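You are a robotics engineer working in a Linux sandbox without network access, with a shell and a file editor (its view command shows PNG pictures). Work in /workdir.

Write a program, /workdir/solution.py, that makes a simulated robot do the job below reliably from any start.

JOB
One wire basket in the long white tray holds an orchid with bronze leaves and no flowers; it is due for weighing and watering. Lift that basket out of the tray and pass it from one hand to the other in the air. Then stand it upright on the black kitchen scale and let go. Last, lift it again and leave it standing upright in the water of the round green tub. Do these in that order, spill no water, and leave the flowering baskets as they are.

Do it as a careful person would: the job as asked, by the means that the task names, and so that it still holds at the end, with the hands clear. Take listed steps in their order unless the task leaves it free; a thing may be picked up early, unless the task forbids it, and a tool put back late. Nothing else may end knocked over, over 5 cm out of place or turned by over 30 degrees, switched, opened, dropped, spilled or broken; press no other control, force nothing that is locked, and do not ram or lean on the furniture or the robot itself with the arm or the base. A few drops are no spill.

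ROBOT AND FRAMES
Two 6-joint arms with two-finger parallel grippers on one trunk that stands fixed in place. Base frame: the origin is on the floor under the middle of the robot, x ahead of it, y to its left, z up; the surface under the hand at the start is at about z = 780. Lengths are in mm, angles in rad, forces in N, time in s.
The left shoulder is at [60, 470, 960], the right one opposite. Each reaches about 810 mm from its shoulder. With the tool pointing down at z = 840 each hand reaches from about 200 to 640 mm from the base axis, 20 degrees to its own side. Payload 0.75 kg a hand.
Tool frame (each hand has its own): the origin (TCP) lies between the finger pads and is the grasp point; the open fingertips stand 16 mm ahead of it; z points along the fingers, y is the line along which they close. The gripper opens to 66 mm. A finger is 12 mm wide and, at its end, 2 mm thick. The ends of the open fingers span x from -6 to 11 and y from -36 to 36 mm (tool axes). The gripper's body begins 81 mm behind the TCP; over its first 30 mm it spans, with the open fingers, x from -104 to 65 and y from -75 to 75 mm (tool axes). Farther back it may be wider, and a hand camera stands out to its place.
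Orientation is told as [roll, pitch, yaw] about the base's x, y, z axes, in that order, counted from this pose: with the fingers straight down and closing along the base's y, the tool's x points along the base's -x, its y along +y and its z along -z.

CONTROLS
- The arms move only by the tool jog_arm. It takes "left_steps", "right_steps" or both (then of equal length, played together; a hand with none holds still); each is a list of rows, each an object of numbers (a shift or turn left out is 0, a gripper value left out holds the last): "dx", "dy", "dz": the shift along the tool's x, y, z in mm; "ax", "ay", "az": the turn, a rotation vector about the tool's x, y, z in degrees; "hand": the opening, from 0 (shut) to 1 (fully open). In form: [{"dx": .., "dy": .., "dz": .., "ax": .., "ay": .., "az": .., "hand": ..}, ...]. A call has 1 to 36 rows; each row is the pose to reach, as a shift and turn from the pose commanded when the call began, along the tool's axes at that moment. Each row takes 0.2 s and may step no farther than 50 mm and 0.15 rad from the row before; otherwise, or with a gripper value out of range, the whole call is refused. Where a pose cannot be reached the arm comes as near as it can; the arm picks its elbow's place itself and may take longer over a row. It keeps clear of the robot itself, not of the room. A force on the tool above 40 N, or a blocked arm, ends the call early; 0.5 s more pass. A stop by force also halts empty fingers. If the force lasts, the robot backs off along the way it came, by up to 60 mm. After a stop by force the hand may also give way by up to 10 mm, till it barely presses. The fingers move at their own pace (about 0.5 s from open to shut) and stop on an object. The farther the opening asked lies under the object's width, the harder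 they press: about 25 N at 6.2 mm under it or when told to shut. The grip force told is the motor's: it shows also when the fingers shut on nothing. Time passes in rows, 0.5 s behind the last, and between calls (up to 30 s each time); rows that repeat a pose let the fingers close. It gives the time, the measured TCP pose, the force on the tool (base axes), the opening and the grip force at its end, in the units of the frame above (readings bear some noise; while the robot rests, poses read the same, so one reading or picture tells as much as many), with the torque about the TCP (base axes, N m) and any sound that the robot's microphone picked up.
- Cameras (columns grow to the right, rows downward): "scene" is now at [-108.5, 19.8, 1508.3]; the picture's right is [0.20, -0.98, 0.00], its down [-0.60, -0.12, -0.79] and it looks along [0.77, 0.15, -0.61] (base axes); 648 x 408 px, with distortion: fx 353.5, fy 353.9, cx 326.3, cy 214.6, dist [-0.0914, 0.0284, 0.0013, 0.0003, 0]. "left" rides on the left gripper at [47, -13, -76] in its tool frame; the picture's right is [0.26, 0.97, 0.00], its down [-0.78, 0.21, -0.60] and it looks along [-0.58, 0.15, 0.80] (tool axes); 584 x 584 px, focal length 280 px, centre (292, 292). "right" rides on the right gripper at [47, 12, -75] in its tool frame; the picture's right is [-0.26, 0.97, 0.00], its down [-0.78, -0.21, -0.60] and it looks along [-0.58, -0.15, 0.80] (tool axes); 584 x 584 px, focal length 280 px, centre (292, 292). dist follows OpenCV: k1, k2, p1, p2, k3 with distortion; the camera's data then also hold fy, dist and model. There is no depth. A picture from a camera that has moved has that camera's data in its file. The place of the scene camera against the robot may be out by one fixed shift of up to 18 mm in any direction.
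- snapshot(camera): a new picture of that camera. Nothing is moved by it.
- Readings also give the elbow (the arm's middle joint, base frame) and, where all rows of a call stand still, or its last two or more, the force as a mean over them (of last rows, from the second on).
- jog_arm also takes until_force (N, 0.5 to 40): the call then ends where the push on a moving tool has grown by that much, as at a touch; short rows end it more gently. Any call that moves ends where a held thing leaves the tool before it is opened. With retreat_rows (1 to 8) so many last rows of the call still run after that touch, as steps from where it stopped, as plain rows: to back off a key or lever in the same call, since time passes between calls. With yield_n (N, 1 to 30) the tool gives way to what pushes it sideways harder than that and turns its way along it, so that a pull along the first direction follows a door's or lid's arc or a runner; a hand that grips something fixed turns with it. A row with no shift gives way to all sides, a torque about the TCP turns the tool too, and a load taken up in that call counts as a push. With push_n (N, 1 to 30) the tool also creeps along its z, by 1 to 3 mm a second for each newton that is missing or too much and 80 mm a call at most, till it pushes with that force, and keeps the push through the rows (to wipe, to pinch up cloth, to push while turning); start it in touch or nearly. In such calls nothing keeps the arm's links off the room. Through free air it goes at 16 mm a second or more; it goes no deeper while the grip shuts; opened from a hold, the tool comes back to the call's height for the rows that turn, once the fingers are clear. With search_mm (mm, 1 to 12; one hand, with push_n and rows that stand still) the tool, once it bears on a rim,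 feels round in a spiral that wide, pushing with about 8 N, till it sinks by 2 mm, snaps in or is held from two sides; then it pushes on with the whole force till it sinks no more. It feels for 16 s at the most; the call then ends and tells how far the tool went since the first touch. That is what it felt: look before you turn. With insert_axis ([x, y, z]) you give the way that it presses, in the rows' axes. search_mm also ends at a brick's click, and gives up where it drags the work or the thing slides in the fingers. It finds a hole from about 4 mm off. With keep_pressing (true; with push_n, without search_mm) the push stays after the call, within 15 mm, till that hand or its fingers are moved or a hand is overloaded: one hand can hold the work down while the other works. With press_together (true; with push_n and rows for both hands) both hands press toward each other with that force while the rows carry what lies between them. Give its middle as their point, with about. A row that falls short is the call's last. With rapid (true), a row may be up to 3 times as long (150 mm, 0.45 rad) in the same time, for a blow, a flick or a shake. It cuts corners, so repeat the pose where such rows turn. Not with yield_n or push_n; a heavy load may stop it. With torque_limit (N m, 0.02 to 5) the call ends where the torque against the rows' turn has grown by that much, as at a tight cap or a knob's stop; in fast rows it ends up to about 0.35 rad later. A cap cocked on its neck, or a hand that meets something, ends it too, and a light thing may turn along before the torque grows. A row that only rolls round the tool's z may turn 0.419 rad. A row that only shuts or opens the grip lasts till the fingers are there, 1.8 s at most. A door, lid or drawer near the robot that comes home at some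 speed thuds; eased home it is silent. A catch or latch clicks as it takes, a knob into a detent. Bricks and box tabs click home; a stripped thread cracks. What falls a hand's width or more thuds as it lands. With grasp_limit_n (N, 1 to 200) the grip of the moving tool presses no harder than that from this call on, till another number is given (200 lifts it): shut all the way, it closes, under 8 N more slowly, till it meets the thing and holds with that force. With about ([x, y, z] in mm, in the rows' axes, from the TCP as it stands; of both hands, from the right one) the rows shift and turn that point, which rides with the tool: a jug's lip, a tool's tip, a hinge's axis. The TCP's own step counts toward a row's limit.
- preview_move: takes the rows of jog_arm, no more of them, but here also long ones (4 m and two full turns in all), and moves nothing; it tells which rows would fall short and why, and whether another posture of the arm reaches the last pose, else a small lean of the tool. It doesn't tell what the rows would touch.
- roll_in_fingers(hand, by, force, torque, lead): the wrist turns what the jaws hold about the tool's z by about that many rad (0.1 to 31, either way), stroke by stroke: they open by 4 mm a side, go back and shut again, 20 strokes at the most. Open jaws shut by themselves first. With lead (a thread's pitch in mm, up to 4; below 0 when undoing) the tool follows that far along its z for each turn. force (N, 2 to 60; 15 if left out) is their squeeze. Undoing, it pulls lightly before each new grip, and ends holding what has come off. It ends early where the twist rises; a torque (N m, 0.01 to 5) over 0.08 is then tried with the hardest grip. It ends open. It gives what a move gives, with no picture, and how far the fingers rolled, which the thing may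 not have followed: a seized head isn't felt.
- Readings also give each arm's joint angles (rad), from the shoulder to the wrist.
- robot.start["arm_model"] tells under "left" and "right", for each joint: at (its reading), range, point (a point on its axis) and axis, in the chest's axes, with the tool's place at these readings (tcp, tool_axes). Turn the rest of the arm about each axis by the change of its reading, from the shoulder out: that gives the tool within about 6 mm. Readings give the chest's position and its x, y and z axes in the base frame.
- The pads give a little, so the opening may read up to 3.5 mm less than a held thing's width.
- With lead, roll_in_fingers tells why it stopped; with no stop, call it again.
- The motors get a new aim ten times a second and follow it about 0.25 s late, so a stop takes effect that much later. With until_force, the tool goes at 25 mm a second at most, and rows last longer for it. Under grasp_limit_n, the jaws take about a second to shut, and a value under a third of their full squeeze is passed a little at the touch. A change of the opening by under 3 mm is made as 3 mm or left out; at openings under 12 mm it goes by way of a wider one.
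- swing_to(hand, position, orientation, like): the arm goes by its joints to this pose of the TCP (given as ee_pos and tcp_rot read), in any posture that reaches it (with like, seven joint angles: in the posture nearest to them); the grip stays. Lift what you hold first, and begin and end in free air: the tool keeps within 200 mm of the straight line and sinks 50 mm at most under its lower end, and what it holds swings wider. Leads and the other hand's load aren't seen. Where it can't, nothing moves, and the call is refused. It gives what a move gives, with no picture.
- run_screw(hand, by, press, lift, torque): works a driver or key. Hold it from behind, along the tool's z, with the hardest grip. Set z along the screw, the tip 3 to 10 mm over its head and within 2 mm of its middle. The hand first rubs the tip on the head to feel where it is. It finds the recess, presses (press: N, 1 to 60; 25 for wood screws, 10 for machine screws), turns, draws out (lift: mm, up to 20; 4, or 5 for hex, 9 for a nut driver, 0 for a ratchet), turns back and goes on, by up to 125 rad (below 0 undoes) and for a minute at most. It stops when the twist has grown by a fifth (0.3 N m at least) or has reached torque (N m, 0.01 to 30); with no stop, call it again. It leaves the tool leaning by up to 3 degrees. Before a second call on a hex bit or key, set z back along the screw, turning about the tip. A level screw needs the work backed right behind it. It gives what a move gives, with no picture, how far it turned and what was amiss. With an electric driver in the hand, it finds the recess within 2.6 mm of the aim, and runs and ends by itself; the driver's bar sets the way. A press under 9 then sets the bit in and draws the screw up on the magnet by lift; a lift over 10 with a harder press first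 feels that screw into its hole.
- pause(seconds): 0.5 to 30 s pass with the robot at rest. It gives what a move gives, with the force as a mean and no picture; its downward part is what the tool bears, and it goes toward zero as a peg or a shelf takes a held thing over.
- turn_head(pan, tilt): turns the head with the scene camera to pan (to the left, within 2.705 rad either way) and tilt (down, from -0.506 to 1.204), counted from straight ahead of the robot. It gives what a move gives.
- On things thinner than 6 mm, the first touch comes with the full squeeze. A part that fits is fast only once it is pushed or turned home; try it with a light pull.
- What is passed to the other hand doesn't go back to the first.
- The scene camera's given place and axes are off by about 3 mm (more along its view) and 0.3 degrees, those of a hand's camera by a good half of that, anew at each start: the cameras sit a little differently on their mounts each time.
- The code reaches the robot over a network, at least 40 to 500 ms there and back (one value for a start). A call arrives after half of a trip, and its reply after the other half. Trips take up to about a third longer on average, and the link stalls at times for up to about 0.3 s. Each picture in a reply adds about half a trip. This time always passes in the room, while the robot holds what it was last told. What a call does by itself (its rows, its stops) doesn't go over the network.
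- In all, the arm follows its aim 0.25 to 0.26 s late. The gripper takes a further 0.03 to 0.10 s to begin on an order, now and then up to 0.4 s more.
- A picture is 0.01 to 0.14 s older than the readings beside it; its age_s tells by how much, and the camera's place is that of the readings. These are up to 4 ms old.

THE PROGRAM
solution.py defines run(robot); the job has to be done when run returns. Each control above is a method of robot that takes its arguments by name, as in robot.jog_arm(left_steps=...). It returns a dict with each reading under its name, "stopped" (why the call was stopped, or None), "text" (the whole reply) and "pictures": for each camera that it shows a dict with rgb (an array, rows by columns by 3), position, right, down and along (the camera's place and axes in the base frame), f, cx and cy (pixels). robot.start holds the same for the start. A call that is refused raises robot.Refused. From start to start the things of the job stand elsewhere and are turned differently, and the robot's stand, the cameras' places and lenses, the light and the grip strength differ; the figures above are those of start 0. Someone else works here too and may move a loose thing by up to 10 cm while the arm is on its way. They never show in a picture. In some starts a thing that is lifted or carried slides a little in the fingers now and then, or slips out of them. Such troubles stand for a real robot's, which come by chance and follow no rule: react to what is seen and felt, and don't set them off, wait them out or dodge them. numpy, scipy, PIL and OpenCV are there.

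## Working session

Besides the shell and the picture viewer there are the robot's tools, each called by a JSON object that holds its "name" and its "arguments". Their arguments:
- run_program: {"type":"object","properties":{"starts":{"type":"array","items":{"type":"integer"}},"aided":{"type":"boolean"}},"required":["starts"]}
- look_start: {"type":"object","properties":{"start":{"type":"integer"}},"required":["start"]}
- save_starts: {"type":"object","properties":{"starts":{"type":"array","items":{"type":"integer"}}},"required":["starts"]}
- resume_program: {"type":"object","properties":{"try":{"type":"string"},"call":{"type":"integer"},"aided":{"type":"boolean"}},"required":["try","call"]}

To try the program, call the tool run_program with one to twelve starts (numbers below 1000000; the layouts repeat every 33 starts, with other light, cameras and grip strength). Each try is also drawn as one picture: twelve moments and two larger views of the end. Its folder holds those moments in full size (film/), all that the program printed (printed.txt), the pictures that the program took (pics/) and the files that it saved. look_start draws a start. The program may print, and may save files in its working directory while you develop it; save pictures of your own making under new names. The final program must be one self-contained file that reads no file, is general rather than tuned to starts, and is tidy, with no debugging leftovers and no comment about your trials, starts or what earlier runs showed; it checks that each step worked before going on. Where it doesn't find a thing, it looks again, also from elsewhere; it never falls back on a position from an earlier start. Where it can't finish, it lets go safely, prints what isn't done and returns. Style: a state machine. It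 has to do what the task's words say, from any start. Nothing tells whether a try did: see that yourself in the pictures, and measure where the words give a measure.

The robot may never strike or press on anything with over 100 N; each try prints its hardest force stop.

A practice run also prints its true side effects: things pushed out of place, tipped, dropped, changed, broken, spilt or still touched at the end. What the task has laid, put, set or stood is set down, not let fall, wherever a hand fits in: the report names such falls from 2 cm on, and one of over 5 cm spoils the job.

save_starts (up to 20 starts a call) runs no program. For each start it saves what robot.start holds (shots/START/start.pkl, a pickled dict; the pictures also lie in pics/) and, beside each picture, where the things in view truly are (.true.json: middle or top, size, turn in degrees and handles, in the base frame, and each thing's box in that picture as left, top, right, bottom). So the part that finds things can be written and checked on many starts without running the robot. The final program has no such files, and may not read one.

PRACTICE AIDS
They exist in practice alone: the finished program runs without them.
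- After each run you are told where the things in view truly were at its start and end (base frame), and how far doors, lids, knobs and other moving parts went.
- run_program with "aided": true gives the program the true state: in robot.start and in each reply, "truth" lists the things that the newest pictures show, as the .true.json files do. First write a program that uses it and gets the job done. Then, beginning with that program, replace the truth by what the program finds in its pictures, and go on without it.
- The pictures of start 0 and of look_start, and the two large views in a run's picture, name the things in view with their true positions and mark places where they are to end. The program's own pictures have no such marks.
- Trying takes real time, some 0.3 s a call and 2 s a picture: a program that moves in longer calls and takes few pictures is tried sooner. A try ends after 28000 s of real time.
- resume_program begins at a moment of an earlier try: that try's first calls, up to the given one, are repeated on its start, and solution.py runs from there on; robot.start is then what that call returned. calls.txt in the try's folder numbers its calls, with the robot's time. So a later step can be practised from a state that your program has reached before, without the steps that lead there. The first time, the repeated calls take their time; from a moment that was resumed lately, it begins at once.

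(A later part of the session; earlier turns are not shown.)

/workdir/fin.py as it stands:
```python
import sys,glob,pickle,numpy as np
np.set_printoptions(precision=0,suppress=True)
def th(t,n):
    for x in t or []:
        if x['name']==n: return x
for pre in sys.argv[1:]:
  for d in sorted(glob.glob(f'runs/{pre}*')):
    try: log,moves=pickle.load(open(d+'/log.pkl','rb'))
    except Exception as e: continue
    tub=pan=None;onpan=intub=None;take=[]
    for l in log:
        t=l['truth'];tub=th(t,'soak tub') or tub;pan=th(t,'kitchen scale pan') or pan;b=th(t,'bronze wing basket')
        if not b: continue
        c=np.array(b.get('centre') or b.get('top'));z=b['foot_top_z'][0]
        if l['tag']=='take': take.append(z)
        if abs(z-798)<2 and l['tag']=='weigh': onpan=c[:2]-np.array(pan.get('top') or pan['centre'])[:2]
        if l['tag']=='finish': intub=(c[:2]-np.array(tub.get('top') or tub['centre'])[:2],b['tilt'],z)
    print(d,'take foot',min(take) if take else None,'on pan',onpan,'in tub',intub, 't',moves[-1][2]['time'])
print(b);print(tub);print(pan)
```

{"name": "run_program", "arguments": {"starts": [33,34,35,36,37,38,39,40], "aided": true}}

```text
start 33: the program ran to its end; ended at 227 s after 135 calls; force stops 0; side effects: none; picture: runs/019_start33/film.png
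truly, at the start (base frame, mm): bronze wing basket middle [757.0, 221.0, 914.0], turned 14.0 degrees; kitchen scale pan top [428.0, 20.0, 798.0], turned -90.0 degrees; soak tub top [530.0, -200.0, 784.0], turned -90.0 degrees; kitchen scale tare button middle [324.0, -35.0, 799.0], slid to -0.0 (shut 0.0, open 2.0); kitchen scale middle [410.0, 20.0, 789.0], turned -90.0 degrees; soaking tub middle [530.0, -200.0, 831.0], turned -90.0 degrees; feed meter middle [580.0, 85.0, 788.0], turned -90.0 degrees; feed meter key middle [580.0, 24.0, 797.0], slid to -0.0 (shut 0.0, open 2.0)
truly, at the end (base frame, mm): bronze wing basket middle [542.0, -205.0, 913.0], turned -139.0 degrees; kitchen scale pan top [428.0, 20.0, 798.0], turned -90.0 degrees; soak tub top [530.0, -200.0, 784.0], turned -90.0 degrees; bronze wing label middle [535.0, -213.0, 927.0], turned to -1.4 degrees (shut -35.0, open 50.0); long orchid leaf middle [707.0, -294.0, 927.0], turned to -0.0 degrees (shut -60.0, open 70.0); soaking tub middle [530.0, -200.0, 831.0], turned -90.0 degrees; bronze wing orchid middle [540.0, -208.0, 848.0], turned -139.0 degrees; long orchid leaf middle [739.0, -261.0, 938.0], turned to 0.0 degrees (shut -60.0, open 70.0); long orchid leaf middle [758.0, -280.0, 945.0], turned to 0.0 degrees (shut -60.0, open 70.0); long orchid leaf middle [797.0, -189.0, 1049.0], turned to -0.0 degrees (shut -60.0, open 70.0); long orchid leaf middle [776.0, -289.0, 943.0], turned to 0.1 degrees (shut -60.0, open 70.0); long orchid leaf middle [775.0, -246.0, 938.0], turned to 0.0 degrees (shut -60.0, open 70.0); plant mister trigger middle [614.0, -596.0, 960.0], turned to -0.0 degrees (shut 0.0, open 20.0); spiral notebook middle [430.0, -497.0, 787.0], turned -90.0 degrees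; long orchid leaf middle [829.0, -200.0, 1000.0], turned to 0.0 degrees (shut -60.0, open 70.0); long orchid leaf middle [833.0, -179.0, 1003.0], turned to 0.0 degrees (shut -60.0, open 70.0)
truly, parts that move: kitchen scale tare button slides from 0 (shut) to 2 (open) mm: -0 at the start, -0 to -0 on the way, -0 at the end; feed meter key slides from 0 (shut) to 2 (open) mm: -0 at the start, -0 to -0 on the way, -0 at the end; long orchid leaf turns from -60 (shut) to 70 (open) degrees: -0 at the start, -0 to -0 on the way, -0 at the end; long orchid leaf turns from -60 (shut) to 70 (open) degrees: 0 at the start, 0 to 0 on the way, 0 at the end; long orchid leaf turns from -60 (shut) to 70 (open) degrees: 0 at the start, 0 to 0 on the way, 0 at the end; long orchid leaf turns from -60 (shut) to 70 (open) degrees: -0 at the start, -0 to -0 on the way, -0 at the end; long orchid leaf turns from -60 (shut) to 70 (open) degrees: 0.1 at the start, 0.1 to 0.1 on the way, 0.1 at the end; plant mister trigger turns from 0 (shut) to 20 (open) degrees: -0 at the start, -0 to -0 on the way, -0 at the end
The basket has been passed, weighed and stands in the tub.

start 34: the program ran to its end; ended at 332 s after 219 calls; force stops 1, the hardest at 40 N; side effects: none; picture: runs/019_start34/film.png
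truly, at the start (base frame, mm): bronze wing basket middle [771.0, 300.0, 914.0], turned -162.0 degrees; kitchen scale pan top [378.0, 70.0, 798.0], turned -90.0 degrees; soak tub top [480.0, -150.0, 784.0], turned -90.0 degrees; kitchen scale tare button middle [274.0, 15.0, 799.0], slid to -0.0 (shut 0.0, open 2.0); soaking tub middle [480.0, -150.0, 831.0], turned -90.0 degrees; kitchen scale middle [360.0, 70.0, 789.0], turned -90.0 degrees; feed meter middle [530.0, 135.0, 788.0], turned -90.0 degrees; long orchid leaf middle [657.0, -244.0, 927.0], turned to -0.0 degrees (shut -60.0, open 70.0); long orchid leaf middle [689.0, -211.0, 938.0], turned to 0.0 degrees (shut -60.0, open 70.0); long orchid leaf middle [747.0, -139.0, 1049.0], turned to -0.0 degrees (shut -60.0, open 70.0); long orchid leaf middle [708.0, -230.0, 945.0], turned to 0.0 degrees (shut -60.0, open 70.0); long orchid leaf middle [725.0, -196.0, 938.0], turned to 0.0 degrees (shut -60.0, open 70.0); long orchid leaf middle [726.0, -239.0, 943.0], turned to 0.1 degrees (shut -60.0, open 70.0); lava stone middle [668.0, 717.0, 829.0], turned -105.0 degrees; lava stone middle [670.0, 690.0, 829.0], turned 85.0 degrees; lava stone middle [666.0, 664.0, 827.0], turned -79.0 degrees
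truly, at the end (base frame, mm): bronze wing basket middle [504.0, -148.0, 913.0], turned 46.0 degrees; kitchen scale pan top [378.0, 70.0, 798.0], turned -90.0 degrees; soak tub top [480.0, -150.0, 784.0], turned -90.0 degrees; bronze wing label middle [512.0, -146.0, 927.0], turned to -6.8 degrees (shut -35.0, open 50.0); long orchid leaf middle [657.0, -244.0, 927.0], turned to -0.0 degrees (shut -60.0, open 70.0); long orchid leaf middle [689.0, -211.0, 938.0], turned to 0.0 degrees (shut -60.0, open 70.0); soaking tub middle [480.0, -150.0, 831.0], turned -90.0 degrees; bronze wing orchid middle [500.0, -153.0, 856.0], turned 46.0 degrees; long orchid leaf middle [708.0, -230.0, 945.0], turned to 0.0 degrees (shut -60.0, open 70.0); long orchid leaf middle [747.0, -139.0, 1049.0], turned to -0.0 degrees (shut -60.0, open 70.0); long orchid leaf middle [726.0, -239.0, 943.0], turned to 0.1 degrees (shut -60.0, open 70.0); long orchid leaf middle [725.0, -196.0, 938.0], turned to 0.0 degrees (shut -60.0, open 70.0); long orchid leaf middle [779.0, -150.0, 1000.0], turned to 0.0 degrees (shut -60.0, open 70.0); long orchid leaf middle [783.0, -129.0, 1003.0], turned to 0.0 degrees (shut -60.0, open 70.0); long orchid leaf middle [816.0, -187.0, 1083.0], turned to -0.0 degrees (shut -60.0, open 70.0); spiral notebook middle [380.0, -447.0, 787.0], turned -90.0 degrees
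truly, parts that move: kitchen scale tare button slides from 0 (shut) to 2 (open) mm: -0 at the start, -0 to -0 on the way, -0 at the end; long orchid leaf turns from -60 (shut) to 70 (open) degrees: -0 at the start, -0 to -0 on the way, -0 at the end; long orchid leaf turns from -60 (shut) to 70 (open) degrees: 0 at the start, 0 to 0 on the way, 0 at the end; long orchid leaf turns from -60 (shut) to 70 (open) degrees: -0 at the start, -0 to -0 on the way, -0 at the end; long orchid leaf turns from -60 (shut) to 70 (open) degrees: 0 at the start, 0 to 0 on the way, 0 at the end; long orchid leaf turns from -60 (shut) to 70 (open) degrees: 0 at the start, 0 to 0 on the way, 0 at the end; long orchid leaf turns from -60 (shut) to 70 (open) degrees: 0.1 at the start, 0.1 to 0.1 on the way, 0.1 at the end; plant mister trigger turns from 0 (shut) to 20 (open) degrees: -0 at the start, -0 to -0 on the way, -0 at the end
hand_over: stopped in row 4 (right hand): the held thing left the tool; the commanded pose is now the measured one
take: the right hand does not see the hanger
hand_over: stopped in row 3 (right hand): the force on the tool passed its limit at 40 N (the readings are from after the stop); the commanded pose is now the measured one
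take: the right hand caught the loops
lift: the basket did not come up
The basket has been passed, weighed and stands in the tub.

start 35: the program ran to its end; ended at 208 s after 115 calls; force stops 0; side effects: none; picture: runs/019_start35/film.png
truly, at the start (base frame, mm): bronze wing basket middle [786.0, 391.0, 914.0], turned 173.0 degrees; kitchen scale pan top [378.0, 70.0, 798.0], turned -90.0 degrees; soak tub top [480.0, -150.0, 784.0], turned -90.0 degrees; kitchen scale tare button middle [274.0, 15.0, 799.0], slid to -0.0 (shut 0.0, open 2.0); soaking tub middle [480.0, -150.0, 831.0], turned -90.0 degrees; kitchen scale middle [360.0, 70.0, 789.0], turned -90.0 degrees; long orchid leaf middle [657.0, -244.0, 927.0], turned to -0.0 degrees (shut -60.0, open 70.0); feed meter middle [530.0, 135.0, 788.0], turned -90.0 degrees
truly, at the end (base frame, mm): bronze wing basket middle [477.0, -157.0, 913.0], turned 50.0 degrees; kitchen scale pan top [378.0, 70.0, 798.0], turned -90.0 degrees; bronze wing label middle [482.0, -148.0, 927.0], turned to -1.6 degrees (shut -35.0, open 50.0); long orchid leaf middle [657.0, -244.0, 927.0], turned to -0.0 degrees (shut -60.0, open 70.0); soaking tub middle [480.0, -150.0, 831.0], turned -90.0 degrees; bronze wing orchid middle [480.0, -154.0, 848.0], turned 51.0 degrees; long orchid leaf middle [689.0, -211.0, 938.0], turned to 0.0 degrees (shut -60.0, open 70.0); long orchid leaf middle [708.0, -230.0, 945.0], turned to 0.0 degrees (shut -60.0, open 70.0); long orchid leaf middle [747.0, -139.0, 1049.0], turned to -0.0 degrees (shut -60.0, open 70.0); long orchid leaf middle [726.0, -239.0, 943.0], turned to 0.1 degrees (shut -60.0, open 70.0); long orchid leaf middle [725.0, -196.0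, 938.0], turned to 0.0 degrees (shut -60.0, open 70.0); long orchid leaf middle [779.0, -150.0, 1000.0], turned to 0.0 degrees (shut -60.0, open 70.0); spiral notebook middle [380.0, -447.0, 787.0], turned -90.0 degrees; long orchid leaf middle [783.0, -129.0, 1003.0], turned to 0.0 degrees (shut -60.0, open 70.0); long orchid leaf middle [816.0, -187.0, 1083.0], turned to -0.0 degrees (shut -60.0, open 70.0); feed meter middle [530.0, 135.0, 788.0], turned -90.0 degrees
truly, parts that move: kitchen scale tare button slides from 0 (shut) to 2 (open) mm: -0 at the start, -0 to -0 on the way, -0 at the end; long orchid leaf turns from -60 (shut) to 70 (open) degrees: -0 at the start, -0 to -0 on the way, -0 at the end; long orchid leaf turns from -60 (shut) to 70 (open) degrees: -0 at the start, -0 to -0 on the way, -0 at the end; long orchid leaf turns from -60 (shut) to 70 (open) degrees: 0 at the start, 0 to 0 on the way, 0 at the end; plant mister trigger turns from 0 (shut) to 20 (open) degrees: -0 at the start, -0 to -0 on the way, -0 at the end; long orchid leaf turns from -60 (shut) to 70 (open) degrees: 0 at the start, 0 to 0 on the way, 0 at the end; long orchid leaf turns from -60 (shut) to 70 (open) degrees: 0.1 at the start, 0.1 to 0.1 on the way, 0.1 at the end; long orchid leaf turns from -60 (shut) to 70 (open) degrees: 0 at the start, 0 to 0 on the way, 0 at the end
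The basket has been passed, weighed and stands in the tub.

start 36: the program ran to its end; ended at 190 s after 126 calls; force stops 0; side effects: none; picture: runs/019_start36/film.png
truly, at the start (base frame, mm): bronze wing basket middle [784.0, 321.0, 914.0], turned -144.0 degrees; kitchen scale pan top [428.0, 20.0, 798.0], turned -90.0 degrees; soak tub top [530.0, -200.0, 784.0], turned -90.0 degrees; kitchen scale tare button middle [324.0, -35.0, 799.0], slid to -0.0 (shut 0.0, open 2.0); kitchen scale middle [410.0, 20.0, 789.0], turned -90.0 degrees; soaking tub middle [530.0, -200.0, 831.0], turned -90.0 degrees
truly, at the end (base frame, mm): bronze wing basket middle [536.0, -199.0, 913.0], turned -137.0 degrees; kitchen scale pan top [428.0, 20.0, 798.0], turned -90.0 degrees; soak tub top [530.0, -200.0, 784.0], turned -90.0 degrees; bronze wing label middle [530.0, -207.0, 927.0], turned to -2.1 degrees (shut -35.0, open 50.0); long orchid leaf middle [707.0, -294.0, 927.0], turned to -0.0 degrees (shut -60.0, open 70.0); soaking tub middle [530.0, -200.0, 831.0], turned -90.0 degrees; bronze wing orchid middle [534.0, -201.0, 848.0], turned -137.0 degrees; long orchid leaf middle [739.0, -261.0, 938.0], turned to 0.0 degrees (shut -60.0, open 70.0); long orchid leaf middle [758.0, -280.0, 945.0], turned to 0.0 degrees (shut -60.0, open 70.0); long orchid leaf middle [797.0, -189.0, 1049.0], turned to -0.0 degrees (shut -60.0, open 70.0); long orchid leaf middle [776.0, -289.0, 943.0], turned to 0.1 degrees (shut -60.0, open 70.0); long orchid leaf middle [775.0, -246.0, 938.0], turned to 0.0 degrees (shut -60.0, open 70.0); spiral notebook middle [430.0, -497.0, 787.0], turned -90.0 degrees; long orchid leaf middle [829.0, -200.0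, 1000.0], turned to 0.0 degrees (shut -60.0, open 70.0); long orchid leaf middle [833.0, -179.0, 1003.0], turned to 0.0 degrees (shut -60.0, open 70.0); long orchid leaf middle [866.0, -237.0, 1083.0], turned to -0.0 degrees (shut -60.0, open 70.0)
truly, parts that move: kitchen scale tare button slides from 0 (shut) to 2 (open) mm: -0 at the start, -0 to -0 on the way, -0 at the end; long orchid leaf turns from -60 (shut) to 70 (open) degrees: -0 at the start, -0 to -0 on the way, -0 at the end; long orchid leaf turns from -60 (shut) to 70 (open) degrees: 0 at the start, 0 to 0 on the way, 0 at the end; long orchid leaf turns from -60 (shut) to 70 (open) degrees: 0 at the start, 0 to 0 on the way, 0 at the end; long orchid leaf turns from -60 (shut) to 70 (open) degrees: -0 at the start, -0 to -0 on the way, -0 at the end; long orchid leaf turns from -60 (shut) to 70 (open) degrees: 0.1 at the start, 0.1 to 0.1 on the way, 0.1 at the end; long orchid leaf turns from -60 (shut) to 70 (open) degrees: 0 at the start, 0 to 0 on the way, 0 at the end; plant mister trigger turns from 0 (shut) to 20 (open) degrees: -0 at the start, -0 to -0 on the way, -0 at the end
The basket has been passed, weighed and stands in the tub.

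start 37: the program ran to its end; ended at 249 s after 145 calls; force stops 0; side effects: none; picture: runs/019_start37/film.png
truly, at the start (base frame, mm): bronze wing basket middle [744.0, 288.0, 914.0], turned -91.0 degrees; kitchen scale pan top [378.0, 70.0, 798.0], turned -90.0 degrees; soak tub top [480.0, -150.0, 784.0], turned -90.0 degrees; soaking tub middle [480.0, -150.0, 831.0], turned -90.0 degrees; kitchen scale tare button middle [274.0, 15.0, 799.0], slid to -0.0 (shut 0.0, open 2.0); kitchen scale middle [360.0, 70.0, 789.0], turned -90.0 degrees; long orchid leaf middle [657.0, -244.0, 927.0], turned to -0.0 degrees (shut -60.0, open 70.0); long orchid leaf middle [689.0, -211.0, 938.0], turned to 0.0 degrees (shut -60.0, open 70.0); feed meter middle [530.0, 136.0, 788.0], turned -90.0 degrees; long orchid leaf middle [708.0, -230.0, 945.0], turned to 0.0 degrees (shut -60.0, open 70.0); long orchid leaf middle [725.0, -196.0, 938.0], turned to 0.0 degrees (shut -60.0, open 70.0); long orchid leaf middle [747.0, -139.0, 1049.0], turned to -0.0 degrees (shut -60.0, open 70.0); spiral notebook middle [380.0, -446.0, 787.0], turned -90.0 degrees; long orchid leaf middle [726.0, -239.0, 943.0], turned to 0.1 degrees (shut -60.0, open 70.0); long orchid leaf middle [779.0, -150.0, 1000.0], turned to 0.0 degrees (shut -60.0, open 70.0)
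truly, at the end (base frame, mm): bronze wing basket middle [484.0, -165.0, 913.0], turned -133.0 degrees; kitchen scale pan top [378.0, 70.0, 798.0], turned -90.0 degrees; soak tub top [480.0, -150.0, 784.0], turned -90.0 degrees; bronze wing label middle [478.0, -173.0, 927.0], turned to -2.4 degrees (shut -35.0, open 50.0); long orchid leaf middle [657.0, -244.0, 927.0], turned to -0.0 degrees (shut -60.0, open 70.0); bronze wing orchid middle [486.0, -161.0, 854.0], turned -134.0 degrees; soaking tub middle [480.0, -150.0, 831.0], turned -90.0 degrees; long orchid leaf middle [689.0, -211.0, 938.0], turned to 0.0 degrees (shut -60.0, open 70.0); long orchid leaf middle [708.0, -230.0, 945.0], turned to 0.0 degrees (shut -60.0, open 70.0); long orchid leaf middle [726.0, -239.0, 943.0], turned to 0.1 degrees (shut -60.0, open 70.0); spiral notebook middle [380.0, -446.0, 787.0], turned -90.0 degrees; long orchid leaf middle [747.0, -139.0, 1049.0], turned to -0.0 degrees (shut -60.0, open 70.0); long orchid leaf middle [725.0, -196.0, 938.0], turned to 0.0 degrees (shut -60.0, open 70.0); long orchid leaf middle [779.0, -150.0, 1000.0], turned to 0.0 degrees (shut -60.0, open 70.0); long orchid leaf middle [783.0, -129.0, 1003.0], turned to 0.0 degrees (shut -60.0, open 70.0); long orchid leaf middle [816.0, -187.0, 1083.0], turned to -0.0 degrees (shut -60.0, open 70.0)
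truly, parts that move: kitchen scale tare button slides from 0 (shut) to 2 (open) mm: -0 at the start, -0 to -0 on the way, -0 at the end; long orchid leaf turns from -60 (shut) to 70 (open) degrees: -0 at the start, -0 to -0 on the way, -0 at the end; long orchid leaf turns from -60 (shut) to 70 (open) degrees: 0 at the start, 0 to 0 on the way, 0 at the end; long orchid leaf turns from -60 (shut) to 70 (open) degrees: 0 at the start, 0 to 0 on the way, 0 at the end; long orchid leaf turns from -60 (shut) to 70 (open) degrees: 0 at the start, 0 to 0 on the way, 0 at the end; long orchid leaf turns from -60 (shut) to 70 (open) degrees: -0 at the start, -0 to -0 on the way, -0 at the end; long orchid leaf turns from -60 (shut) to 70 (open) degrees: 0.1 at the start, 0.1 to 0.1 on the way, 0.1 at the end; long orchid leaf turns from -60 (shut) to 70 (open) degrees: 0 at the start, 0 to 0 on the way, 0 at the end
weigh: the basket slipped out
weigh: the basket slipped out
The basket has been passed, weighed and stands in the tub.

start 38: the program ran to its end; ended at 173 s after 113 calls; force stops 0; side effects: none; picture: runs/019_start38/film.png
truly, at the start (base frame, mm): bronze wing basket middle [749.0, 348.0, 914.0], turned -176.0 degrees; kitchen scale pan top [378.0, 70.0, 798.0], turned -90.0 degrees; soak tub top [480.0, -150.0, 784.0], turned -90.0 degrees; kitchen scale tare button middle [274.0, 15.0, 799.0], slid to -0.0 (shut 0.0, open 2.0); soaking tub middle [480.0, -150.0, 831.0], turned -90.0 degrees; kitchen scale middle [360.0, 70.0, 789.0], turned -90.0 degrees; feed meter middle [530.0, 136.0, 788.0], turned -90.0 degrees; long orchid leaf middle [657.0, -244.0, 927.0], turned to -0.0 degrees (shut -60.0, open 70.0); long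 orchid leaf middle [689.0, -211.0, 938.0], turned to 0.0 degrees (shut -60.0, open 70.0); long orchid leaf middle [708.0, -230.0, 945.0], turned to 0.0 degrees (shut -60.0, open 70.0); long orchid leaf middle [747.0, -139.0, 1049.0], turned to -0.0 degrees (shut -60.0, open 70.0); long orchid leaf middle [725.0, -196.0, 938.0], turned to 0.0 degrees (shut -60.0, open 70.0); long orchid leaf middle [726.0, -239.0, 943.0], turned to 0.1 degrees (shut -60.0, open 70.0); lava stone middle [668.0, 717.0, 829.0], turned -105.0 degrees; long orchid leaf middle [779.0, -150.0, 1000.0], turned to 0.0 degrees (shut -60.0, open 70.0); long orchid leaf middle [783.0, -129.0, 1003.0], turned to 0.0 degrees (shut -60.0, open 70.0)
truly, at the end (base frame, mm): bronze wing basket middle [481.0, -142.0, 913.0], turned 50.0 degrees; kitchen scale pan top [378.0, 70.0, 798.0], turned -90.0 degrees; bronze wing label middle [486.0, -133.0, 927.0], turned to -1.4 degrees (shut -35.0, open 50.0); long orchid leaf middle [657.0, -244.0, 927.0], turned to -0.0 degrees (shut -60.0, open 70.0); long orchid leaf middle [689.0, -211.0, 938.0], turned to 0.0 degrees (shut -60.0, open 70.0); soaking tub middle [480.0, -150.0, 831.0], turned -90.0 degrees; bronze wing orchid middle [479.0, -145.0, 854.0], turned 50.0 degrees; long orchid leaf middle [708.0, -230.0, 945.0], turned to 0.0 degrees (shut -60.0, open 70.0); long orchid leaf middle [747.0, -139.0, 1049.0], turned to -0.0 degrees (shut -60.0, open 70.0); long orchid leaf middle [726.0, -239.0, 943.0], turned to 0.1 degrees (shut -60.0, open 70.0); long orchid leaf middle [725.0, -196.0, 938.0], turned to 0.0 degrees (shut -60.0, open 70.0); long orchid leaf middle [779.0, -150.0, 1000.0], turned to 0.0 degrees (shut -60.0, open 70.0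); long orchid leaf middle [783.0, -129.0, 1003.0], turned to 0.0 degrees (shut -60.0, open 70.0); long orchid leaf middle [816.0, -187.0, 1083.0], turned to -0.0 degrees (shut -60.0, open 70.0); spiral notebook middle [380.0, -446.0, 787.0], turned -90.0 degrees; long orchid leaf middle [811.0, -367.0, 1027.0], turned to -0.0 degrees (shut -60.0, open 70.0)
truly, parts that move: kitchen scale tare button slides from 0 (shut) to 2 (open) mm: -0 at the start, -0 to -0 on the way, -0 at the end; long orchid leaf turns from -60 (shut) to 70 (open) degrees: -0 at the start, -0 to -0 on the way, -0 at the end; long orchid leaf turns from -60 (shut) to 70 (open) degrees: 0 at the start, 0 to 0 on the way, 0 at the end; long orchid leaf turns from -60 (shut) to 70 (open) degrees: 0 at the start, 0 to 0 on the way, 0 at the end; long orchid leaf turns from -60 (shut) to 70 (open) degrees: -0 at the start, -0 to -0 on the way, -0 at the end; long orchid leaf turns from -60 (shut) to 70 (open) degrees: 0 at the start, 0 to 0 on the way, 0 at the end; long orchid leaf turns from -60 (shut) to 70 (open) degrees: 0.1 at the start, 0.1 to 0.1 on the way, 0.1 at the end; long orchid leaf turns from -60 (shut) to 70 (open) degrees: 0 at the start, 0 to 0 on the way, 0 at the end
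The basket has been passed, weighed and stands in the tub.

start 39: the program ran to its end; ended at 221 s after 141 calls; force stops 3, the hardest at 40 N; side effects: none; picture: runs/019_start39/film.png
truly, at the start (base frame, mm): bronze wing basket middle [758.0, 371.0, 914.0], turned -91.0 degrees; kitchen scale pan top [378.0, 70.0, 798.0], turned -90.0 degrees; soak tub top [480.0, -150.0, 784.0], turned -90.0 degrees; kitchen scale tare button middle [274.0, 15.0, 799.0], slid to -0.0 (shut 0.0, open 2.0); soaking tub middle [480.0, -150.0, 831.0], turned -90.0 degrees; kitchen scale middle [360.0, 70.0, 789.0], turned -90.0 degrees; feed meter middle [530.0, 136.0, 788.0], turned -90.0 degrees; long orchid leaf middle [657.0, -244.0, 927.0], turned to -0.0 degrees (shut -60.0, open 70.0); long orchid leaf middle [689.0, -211.0, 938.0], turned to 0.0 degrees (shut -60.0, open 70.0); long orchid leaf middle [708.0, -230.0, 945.0], turned to 0.0 degrees (shut -60.0, open 70.0); long orchid leaf middle [747.0, -139.0, 1049.0], turned to -0.0 degrees (shut -60.0, open 70.0); long orchid leaf middle [725.0, -196.0, 938.0], turned to 0.0 degrees (shut -60.0, open 70.0); long orchid leaf middle [726.0, -239.0, 943.0], turned to 0.1 degrees (shut -60.0, open 70.0); long orchid leaf middle [779.0, -150.0, 1000.0], turned to 0.0 degrees (shut -60.0, open 70.0); long orchid leaf middle [783.0, -129.0, 1003.0], turned to 0.0 degrees (shut -60.0, open 70.0); spiral notebook middle [380.0, -446.0, 787.0], turned -90.0 degrees
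truly, at the end (base frame, mm): bronze wing basket middle [489.0, -148.0, 913.0], turned -134.0 degrees; kitchen scale pan top [378.0, 70.0, 798.0], turned -90.0 degrees; soak tub top [480.0, -150.0, 784.0], turned -90.0 degrees; bronze wing label middle [483.0, -156.0, 927.0], turned to -1.6 degrees (shut -35.0, open 50.0); long orchid leaf middle [657.0, -244.0, 927.0], turned to -0.0 degrees (shut -60.0, open 70.0); soaking tub middle [480.0, -150.0, 831.0], turned -90.0 degrees; bronze wing orchid middle [485.0, -151.0, 848.0], turned -133.0 degrees; long orchid leaf middle [689.0, -211.0, 938.0], turned to 0.0 degrees (shut -60.0, open 70.0); long orchid leaf middle [708.0, -230.0, 945.0], turned to 0.0 degrees (shut -60.0, open 70.0); long orchid leaf middle [747.0, -139.0, 1049.0], turned to -0.0 degrees (shut -60.0, open 70.0); long orchid leaf middle [726.0, -239.0, 943.0], turned to 0.1 degrees (shut -60.0, open 70.0); long orchid leaf middle [725.0, -196.0, 938.0], turned to 0.0 degrees (shut -60.0, open 70.0); plant mister trigger middle [565.0, -546.0, 960.0], turned to -0.0 degrees (shut 0.0, open 20.0); spiral notebook middle [380.0, -446.0, 787.0], turned -90.0 degrees; long orchid leaf middle [779.0, -150.0, 1000.0], turned to 0.0 degrees (shut -60.0, open 70.0); long orchid leaf middle [783.0, -129.0, 1003.0], turned to 0.0 degrees (shut -60.0, open 70.0)
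truly, parts that move: kitchen scale tare button slides from 0 (shut) to 2 (open) mm: -0 at the start, -0 to -0 on the way, -0 at the end; long orchid leaf turns from -60 (shut) to 70 (open) degrees: -0 at the start, -0 to -0 on the way, -0 at the end; long orchid leaf turns from -60 (shut) to 70 (open) degrees: 0 at the start, 0 to 0 on the way, 0 at the end; long orchid leaf turns from -60 (shut) to 70 (open) degrees: 0 at the start, 0 to 0 on the way, 0 at the end; long orchid leaf turns from -60 (shut) to 70 (open) degrees: -0 at the start, -0 to -0 on the way, -0 at the end; long orchid leaf turns from -60 (shut) to 70 (open) degrees: 0 at the start, 0 to 0 on the way, 0 at the end; long orchid leaf turns from -60 (shut) to 70 (open) degrees: 0.1 at the start, 0.1 to 0.1 on the way, 0.1 at the end; long orchid leaf turns from -60 (shut) to 70 (open) degrees: 0 at the start, 0 to 0 on the way, 0 at the end
present: the left hand is stopped again and again
The basket has been passed, weighed and stands in the tub.

start 40: the program ran to its end; ended at 183 s after 113 calls; force stops 0; side effects: none; picture: runs/019_start40/film.png
truly, at the start (base frame, mm): bronze wing basket middle [677.0, 227.0, 914.0], turned 124.0 degrees; kitchen scale pan top [378.0, 20.0, 798.0], turned -90.0 degrees; soak tub top [480.0, -200.0, 784.0], turned -90.0 degrees; kitchen scale tare button middle [274.0, -35.0, 799.0], slid to -0.0 (shut 0.0, open 2.0); kitchen scale middle [360.0, 20.0, 789.0], turned -90.0 degrees; soaking tub middle [480.0, -200.0, 831.0], turned -90.0 degrees; lava stone middle [668.0, 667.0, 829.0], turned -105.0 degrees; rose skirt label middle [710.0, 621.0, 930.0], turned to -0.0 degrees (shut -35.0, open 50.0); lava stone middle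 [670.0, 640.0, 829.0], turned 85.0 degrees; lava stone middle [665.0, 614.0, 827.0], turned -79.0 degrees; lava stone middle [697.0, 673.0, 829.0], turned 56.0 degrees; rose skirt basket middle [698.0, 642.0, 914.0], turned -87.0 degrees
truly, at the end (base frame, mm): bronze wing basket middle [474.0, -204.0, 913.0], turned 47.0 degrees; kitchen scale pan top [378.0, 20.0, 798.0], turned -90.0 degrees; soak tub top [480.0, -200.0, 784.0], turned -90.0 degrees; bronze wing label middle [479.0, -196.0, 927.0], turned to -1.8 degrees (shut -35.0, open 50.0); long orchid leaf middle [657.0, -294.0, 927.0], turned to -0.0 degrees (shut -60.0, open 70.0); soaking tub middle [480.0, -200.0, 831.0], turned -90.0 degrees; bronze wing orchid middle [476.0, -200.0, 848.0], turned 48.0 degrees; long orchid leaf middle [689.0, -261.0, 938.0], turned to 0.0 degrees (shut -60.0, open 70.0); long orchid leaf middle [708.0, -280.0, 945.0], turned to 0.0 degrees (shut -60.0, open 70.0); long orchid leaf middle [747.0, -189.0, 1049.0], turned to -0.0 degrees (shut -60.0, open 70.0); long orchid leaf middle [726.0, -289.0, 943.0], turned to 0.1 degrees (shut -60.0, open 70.0); long orchid leaf middle [725.0, -246.0, 938.0], turned to 0.0 degrees (shut -60.0, open 70.0); long orchid leaf middle [779.0, -200.0, 1000.0], turned to 0.0 degrees (shut -60.0, open 70.0); spiral notebook middle [380.0, -496.0, 787.0], turned -90.0 degrees; long orchid leaf middle [783.0, -179.0, 1003.0], turned to 0.0 degrees (shut -60.0, open 70.0); long orchid leaf middle [816.0, -237.0, 1083.0], turned to -0.0 degrees (shut -60.0, open 70.0)
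truly, parts that move: kitchen scale tare button slides from 0 (shut) to 2 (open) mm: -0 at the start, -0 to -0 on the way, -0 at the end; rose skirt label turns from -35 (shut) to 50 (open) degrees: -0 at the start, -0 to -0 on the way, -0 at the end; long orchid leaf turns from -60 (shut) to 70 (open) degrees: -0 at the start, -0 to -0 on the way, -0 at the end; long orchid leaf turns from -60 (shut) to 70 (open) degrees: 0 at the start, 0 to 0 on the way, 0 at the end; long orchid leaf turns from -60 (shut) to 70 (open) degrees: 0 at the start, 0 to 0 on the way, 0 at the end; long orchid leaf turns from -60 (shut) to 70 (open) degrees: -0 at the start, -0 to -0 on the way, -0 at the end; long orchid leaf turns from -60 (shut) to 70 (open) degrees: 0.1 at the start, 0.1 to 0.1 on the way, 0.1 at the end; long orchid leaf turns from -60 (shut) to 70 (open) degrees: 0 at the start, 0 to 0 on the way, 0 at the end
The basket has been passed, weighed and stands in the tub.
```

```bash
cd /workdir; python3 fin.py 019 | head -8; sed -n '/== present/,$p' runs/019_start34/dev.txt | cut -c1-190 | head -110
```

```text
runs/019_start33 take foot 844.0 on pan [ 1. 22.] in tub (array([12., -5.]), 0, 784.0) t 226.1
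runs/019_start34 take foot 818.0 on pan [-9. -7.] in tub (array([24.,  2.]), 0, 784.0) t 331.4
runs/019_start35 take foot 837.0 on pan [-9. -6.] in tub (array([-3., -7.]), 0, 784.0) t 207.1
runs/019_start36 take foot 845.0 on pan [18.  9.] in tub (array([6., 1.]), 0, 784.0) t 190.0
runs/019_start37 take foot 843.0 on pan [3. 4.] in tub (array([  4., -15.]), 0, 784.0) t 247.4
runs/019_start38 take foot 847.0 on pan [-5.  1.] in tub (array([1., 8.]), 0, 784.0) t 172.4
runs/019_start39 take foot 852.0 on pan [11.  3.] in tub (array([9., 2.]), 0, 784.0) t 220.5
runs/019_start40 take foot 837.0 on pan [ 3. -1.] in tub (array([-6., -4.]), 0, 784.0) t 182.0
== present t=35 call 18 gaps 21.1 66.0 N 12.3 0.0
== fold t=35 call 18 gaps 21.1 66.0 N 12.3 0.0
  flex [   0.    0.   -0. -113.] [ 558.   93. 1106.] [ 54.  41. -86.] dip -12 F [24. -9. -3.] tau [4.4 0.2]
  flex [-7.  0.  0.  0.] [ 540.   99. 1179.] [ 47.  41. -85.] dip -13 F [21. -7. -5.] tau [6.7 1.8]
  flex [ 0. 12.  0.  0.] [ 537.   99. 1111.] [ 47.  53. -87.] dip -12 F [ 2. -1.  2.] tau [-0.9 -0.8]
  flex [-7.  0.  0.  0.] [ 520.  106. 1184.] [ 40.  52. -86.] dip -13 F [  3.   0. -11.] tau [6.5 3.3]
  flex [ 0. 12.  0.  0.] [ 511.  108. 1114.] [ 40.  65. -89.] dip -12 F [ 3. -2.  2.] tau [-0.9 -1. ]
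== present t=60 call 24 gaps 20.7 66.0 N 12.0 0.0
 [7] L ok 0.58 15 [ 518.   122.4 1124.8] d2 tool [-14.4   2.2 -12.6] yaw 132 up [ 6.5 -2.8] head -104 gap 20.7  TRUE [ 511.  113. 1120.] yaw 127 tilt 3 foot 893
== take t=67 call 28 gaps 19.4 66.0 N 7.3 0.1
 [8] R ok 0.67 33 [ 361.9   30.4 1074.6] d26 tool [  4.4  21.  130.6] yaw 119 up [-5.9 -3.4] head 98 gap 66.0  TRUE [ 372.   37. 1070.] yaw 121 tilt 11 foot 836
 [9] R ok 0.57 26 [ 361.6   33.8 1071.2] d5 tool [ 9.2 -6.  83.3] yaw 120 up [-5.7 -4.1] head 98 gap 66.0  TRUE [ 372.   37. 1070.] yaw 121 tilt 11 foot 835
 [10] R ok 0.54 19 [ 360.8   32.8 1069.7] d2 tool [23.1 -4.8 39.1] yaw 119 up [-5.3 -3.6] head 98 gap 66.0  TRUE [ 372.   36. 1069.] yaw 121 tilt 11 foot 835
 [11] R ok 0.50 14 [ 361.1   34.6 1068.5] d2 tool [30.9 -3.2  7.4] yaw 119 up [-5.  -3.5] head 98 gap 66.0  TRUE [ 372.   36. 1069.] yaw 121 tilt 11 foot 834
 [12] R ok 0.50 14 [ 360.6   34.4 1068. ] d1 tool [33.6 -3.4  5.8] yaw 118 up [-5.3 -3.3] head 98 gap 66.0  TRUE [ 372.   36. 1069.] yaw 121 tilt 11 foot 834
!! 39 jog_arm stopped in row 3 (left hand): the held thing left the tool; the commanded pose is now the  []
== hand_over t=85 call 39 gaps 18.0 2.0 N 33.2 33.5
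!! 41 jog_arm stopped in row 4 (right hand): the held thing left the tool; the commanded pose is now the []
  TROUBLE stopped in row 4 (right hand): the held thing left the tool; the commanded pose is now the measured one 
== recover t=88 call 41 gaps 36.2 0.0 N 2.4 25.7
== lift t=93 call 43 gaps 36.4 66.0 N 2.2 0.1
 [13] L ok 0.53 18 [ 379.1   44.7 1084.2] d16 tool [  1.9   0.1 -12.6] yaw 122 up [ 8.3 -5.2] head -108 gap 36.2  TRUE [ 371.   36. 1081.] yaw 115 tilt 3 foot 855
== present t=96 call 46 gaps 36.2 66.0 N 2.0 0.0
 [14] L ok 0.56 21 [ 378.9   45.  1086.1] d15 tool [  0.   -0.2 -12.6] yaw 120 up [7.3 0.3] head -108 gap 36.2  TRUE [ 371.   36. 1082.] yaw 115 tilt 3 foot 855
== take t=100 call 49 gaps 37.1 66.0 N 4.5 0.1
 [15] R NO 0.39 14 [ 334.   201.7 1059. ] d163 tool [-20.8  28.8 299.4] yaw 117 up [15.1  3.4] head 98 gap 66.0  TRUE [ 376.   38. 1054.] yaw 111 tilt 10 foot 824
  TROUBLE the right hand does not see the hanger 
== recover t=102 call 51 gaps 37.1 66.0 N 4.6 0.0
== lift t=102 call 51 gaps 37.1 66.0 N 4.6 0.0
== present t=105 call 52 gaps 37.1 66.0 N 5.2 0.1
 [16] L ok 0.54 18 [ 383.1   45.4 1099.3] d2 tool [  1.8   0.9 -12.6] yaw 110 up [15.9 11.1] head -107 gap 37.1  TRUE [ 376.   38. 1092.] yaw 111 tilt 9 foot 863
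== take t=108 call 55 gaps 37.1 66.0 N 5.3 0.0
 [17] R ok 0.55 19 [ 362.8   33.3 1059.1] d30 tool [ 21.1  32.2 128.6] yaw 114 up [11.2  9.7] head 98 gap 66.0  TRUE [ 375.   38. 1054.] yaw 111 tilt 10 foot 824
 [18] R ok 0.59 23 [ 363.    36.5 1055.2] d5 tool [17.9  5.6 76.5] yaw 109 up [13.5  0.1] head 98 gap 66.0  TRUE [ 375.   39. 1053.] yaw 111 tilt 10 foot 823
 [19] R ok 0.50 16 [ 362.4   41.7 1053.9] d5 tool [20.   7.4 43.3] yaw 110 up [13.6 -1.5] head 98 gap 66.0  TRUE [ 375.   39. 1053.] yaw 110 tilt 10 foot 823
 [20] R ok 0.49 12 [ 362.7   38.6 1052.5] d3 tool [34.1  8.1  4.4] yaw 109 up [13.7 -1.3] head 98 gap 66.0  TRUE [ 375.   39. 1052.] yaw 111 tilt 10 foot 822
 [21] R ok 0.51 13 [ 362.7   42.2 1050.9] d4 tool [32.4  7.8 10. ] yaw 110 up [13.4 -1. ] head 98 gap 66.0  TRUE [ 375.   39. 1051.] yaw 110 tilt 10 foot 821
== hand_over t=124 call 69 gaps 38.2 2.4 N 10.8 33.0
!! 74 jog_arm stopped in row 3 (right hand): the force on the tool passed its limit at 40 N (the reading []
  TROUBLE stopped in row 3 (right hand): the force on the tool passed its limit at 40 N (the readings are from after the stop); the commanded pose is now the measured one 
== recover t=131 call 74 gaps 37.2 2.4 N 8.2 33.0
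== lift t=136 call 76 gaps 37.1 66.0 N 7.6 0.0
== present t=140 call 79 gaps 37.1 66.0 N 7.3 0.0
 [22] L ok 0.61 21 [ 385.2   48.9 1100.3] d2 tool [  4.1   1.8 -12.6] yaw 109 up [15.8  3.4] head -107 gap 37.1  TRUE [ 378.   42. 1095.] yaw 109 tilt 9 foot 865
== take t=144 call 82 gaps 37.1 66.0 N 7.7 0.1
 [23] R ok 0.54 21 [ 363.4   32.6 1058.5] d31 tool [ 18.9  31.7 133. ] yaw 92 up [12.3 -1.1] head 97 gap 66.0  TRUE [ 376.   38. 1054.] yaw 109 tilt 10 foot 823
 [24] R ok 0.57 20 [ 363.8   35.5 1055.4] d4 tool [22.4  9.5 82.8] yaw 107 up [14.2 -0.9] head 97 gap 66.0  TRUE [ 376.   38. 1053.] yaw 109 tilt 10 foot 823
 [25] R ok 0.52 15 [ 364.2   35.6 1053.2] d2 tool [24.7  7.8 38.9] yaw 106 up [14.6 -1. ] head 97 gap 66.0  TRUE [ 376.   38. 1052.] yaw 109 tilt 11 foot 822
 [26] R ok 0.46 11 [ 362.7   45.  1050.7] d10 tool [29.2 12.9 18.7] yaw 107 up [13.7 -2.3] head 97 gap 66.0  TRUE [ 375.   40. 1051.] yaw 109 tilt 10 foot 821
 [27] R ok 0.49 11 [ 364.2   38.5 1049.2] d7 tool [32.1 14.8  7.5] yaw 108 up [13.6  1.9] head 96 gap 66.0  TRUE [ 375.   41. 1048.] yaw 108 tilt 10 foot 818
!! 101 jog_arm stopped in row 1 (left hand): the held thing left the tool; the commanded pose is now the  []
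  TROUBLE the right hand caught the loops 
== recover t=165 call 101 gaps 36.6 33.0 N 1.2 32.6
 [28] L ok 0.37 6 [ 378.5   41.1 1043.1] d10 tool [ 13.5   5.2 -12.6] yaw 104 up [12.  -5.3] head -108 gap 36.0  TRUE [ 372.   47. 1023.] yaw 98 tilt 4 foot 797
== lift t=170 call 104 gaps 36.0 65.8 N 0.5 0.0
 [29] L NO 0.20 0 [ 393.7   39.5 1109.6] d24 tool [ -7.5  23.3 -12.6] yaw 92 up [22.   3.7] head -108 gap 35.9  TRUE [ 361.   56. 1021.] yaw 96 tilt 0 foot 798
  TROUBLE the basket did not come up 
== recover t=175 call 108 gaps 35.9 65.8 N 0.2 0.1
 [30] L NO 0.16 -0 [ 403.3   35.8 1106.9] d33 tool [ -4.6  33.6 -12.6] yaw 93 up [13.9  2.8] head -108 gap 35.9  TRUE [ 361.   56. 1021.] yaw 96 tilt 0 foot 798
== approach t=181 call 111 gaps 66.0 65.8 N 0.0 0.0
 [31] L ok 0.56 6 [ 364.6   75.1 1017.2] d37 tool [-2.4 12.5 78. ] yaw -85 up [ 6.1 -5.1] head -55 gap 66.0  TRUE [ 361.   56. 1021.] yaw 96 tilt 0 foot 798
== grasp t=185 call 113 gaps 66.0 65.8 N 0.1 0.1
 [32] L ok 0.69 4 [ 368.    70.7 1020.3] d6 tool [-11.2   3.8  99.8] yaw -82 up [4.8 5.6] head -41 gap 66.0  TRUE [ 361.   56. 1021.] yaw 96 tilt 0 foot 798
 [33] L ok 0.61 25 [ 365.3   69.  1019. ] d3 tool [ 0.5 -5.4 29.3] yaw -82 up [2.2 4.8] head -40 gap 66.0  TRUE [ 361.   56. 1021.] yaw 96 tilt 0 foot 798
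 [34] L ok 0.43 16 [ 368.7   67.6 1024.6] d7 tool [-20.5   1.6  -8.1] yaw -84 up [-4.1  8.7] head -41 gap 66.0  TRUE [ 361.   56. 1021.] yaw 96 tilt 0 foot 798
 [35] L ok 0.48 17 [ 370.    66.  1027.4] d4 tool [-15.4   0.  -10.2] yaw -83 up [-4.4  9.7] head -40 gap 66.0  TRUE [ 361.   56. 1021.] yaw 96 tilt 0 foot 798
== lift t=203 call 124 gaps 29.1 65.8 N 33.0 0.0
== present t=207 call 126 gaps 29.1 65.8 N 32.8 0.0
 [36] L ok 0.41 13 [ 367.8   63.8 1103.9] d1 tool [-15.5  -0.7 -11.1] yaw -99 up [1.3 5.6] head -41 gap 29.1  TRUE [ 359.   54. 1097.] yaw 93 tilt 1 foot 873
== take t=212 call 129 gaps 29.1 65.8 N 32.8 0.0
 [37] R ok 0.45 15 [ 364.1   40.9 1059.6] d24 tool [ 13.9 -18.2 112.3] yaw -110 up [11.6  3.6] head 85 gap 65.8  TRUE [ 377.   41. 1056.] yaw 82 tilt 3 foot 829
 [38] R ok 0.47 15 [ 364.1   37.2 1058.7] d4 tool [11.3  3.8 69.7] yaw -110 up [13.3 12.7] head 81 gap 65.8  TRUE [ 377.   42. 1056.] yaw 82 tilt 3 foot 829
 [39] R ok 0.44 11 [ 364.9   39.7 1056.6] d3 tool [24.3  6.1 33.3] yaw -109 up [ 9.9 10.3] head 80 gap 65.8  TRUE [ 377.   42. 1055.] yaw 82 tilt 3 foot 828
 [40] R ok 0.47 8 [ 364.6   40.3 1054.5] d2 tool [38.5  5.9 -2. ] yaw -99 up [5.6 8.1] head 80 gap 65.8  TRUE [ 377.   42. 1054.] yaw 82 tilt 3 foot 827
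 [41] R ok 0.46 9 [ 364.6   40.4 1053.3] d1 tool [35.7  2.4  0.7] yaw -99 up [ 3.6 -0.1] head 80 gap 65.8  TRUE [ 377.   42. 1054.] yaw 82 tilt 3 foot 826
== hand_over t=228 call 142 gaps 20.7 1.5 N 12.1 32.4
 [42] R ok 0.52 12 [ 369.4   40.9 1075.6] d7 tool [37.1 -1.   2.7] yaw -88 up [-1.1  9.4] head 80 gap 1.5  TRUE [ 380.   42. 1076.] yaw 86 tilt 8 foot 846
  pinch [42.7  2.9  2.7] now [37.1 -1.   2.7] gap 1.5 
== withdraw t=232 call 146 gaps 36.2 1.5 N 1.4 33.0
== weigh t=241 call 149 gaps 66.0 1.5 N 0.0 32.7
 [43] found rim [392.1  69.1 857.2] 0.10 err [15.1 19.1]  TRUE [ 379.   42. 1086.] yaw 86 tilt 8 foot 856
 [44] found scale [383.  80. 798.] 0.58   TRUE [ 370.   50. 1085.] yaw 87 tilt 7 foot 855
  touched True at -0.8 shift [-17.5 -27.5   0. ]  9 4 4 6 5 6 6 6 0 -0
 [45] R ok 0.55 23 [ 366.3   72.7 1023.4] d29 tool [ 16.9 -10.5 141.1] yaw -89 up [ 7.8 -4.1] head 80 gap 66.0  TRUE [ 378.   66. 1021.] yaw 88 tilt 0 foot 798
 [46] found scale [380.5  80.  798. ] 0.57 err [ 2.5 10. ]  TRUE [ 378.   66. 1021.] yaw 88 tilt 0 foot 798
 [47] found rim [372.2  68.5 798. ] 0.12 err [3.2 5.5]  TRUE [ 378.   66. 1021.] yaw 88 tilt 0 foot 798
== grasp t=271 call 172 gaps 66.0 66.0 N 0.0 0.1
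 [48] R ok 0.78 36 [ 377.4   62.9 1026.9] d15 tool [ 13.5 -14.6  85.6] yaw -91 up [ 3.5 -3.8] head 45 gap 66.0  TRUE [ 378.   66. 1021.] yaw 88 tilt 0 foot 798
 [49] R ok 0.75 36 [ 377.    62.6 1026.8] d0 tool [-8.5  0.2 32.3] yaw -91 up [ 7.9 -1.7] head 46 gap 66.0  TRUE [ 378.   66. 1021.] yaw 88 tilt 0 foot 798
 [50] R ok 0.65 24 [ 376.    62.1 1026.1] d1 tool [-14.   -0.1 -14.3] yaw -90 up [ 7.9 -1.6] head 46 gap 66.0  TRUE [ 378.   66. 1021.] yaw 88 tilt 0 foot 798
== lift t=284 call 180 gaps 66.0 20.2 N 0.0 10.1
== soak t=288 call 182 gaps 66.0 20.2 N 0.0 9.4
 [51] found tub [ 490. -150.  784.] 0.54 0.76 err [10.  0.]  TRUE [ 503. -137. 1138.] yaw 89 tilt 5 foot 910
  touched True at 3.4 shift [2.5 7.5 2.4]  6 4 5 7 4 5 7 6 7 6 7 5 5 8 5 4 5 6 7 7 0 -0
 [52] R ok 0.79 36 [ 509.1 -146.3 1015.2] d17 tool [ 12.8 -16.   94.8] yaw -87 up [ 3.6 -3.7] head 46 gap 66.0  TRUE [ 512. -145. 1007.] yaw 91 tilt 0 foot 784
== finish t=326 call 215 gaps 66.0 66.0 N 0.0 0.0
 [53] found tub [ 490. -150.  784.] 0.56 0.43 err [10.  0.]  TRUE [ 512. -145. 1007.] yaw 91 tilt 0 foot 784
 [54] found rim [ 509.8 -147.6  784. ] 0.13 err [5.8 0.4]  TRUE [ 512. -145. 1007.] yaw 91 tilt 0 foot 784
  off the middle [19.8  2.4  0. ] 
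```

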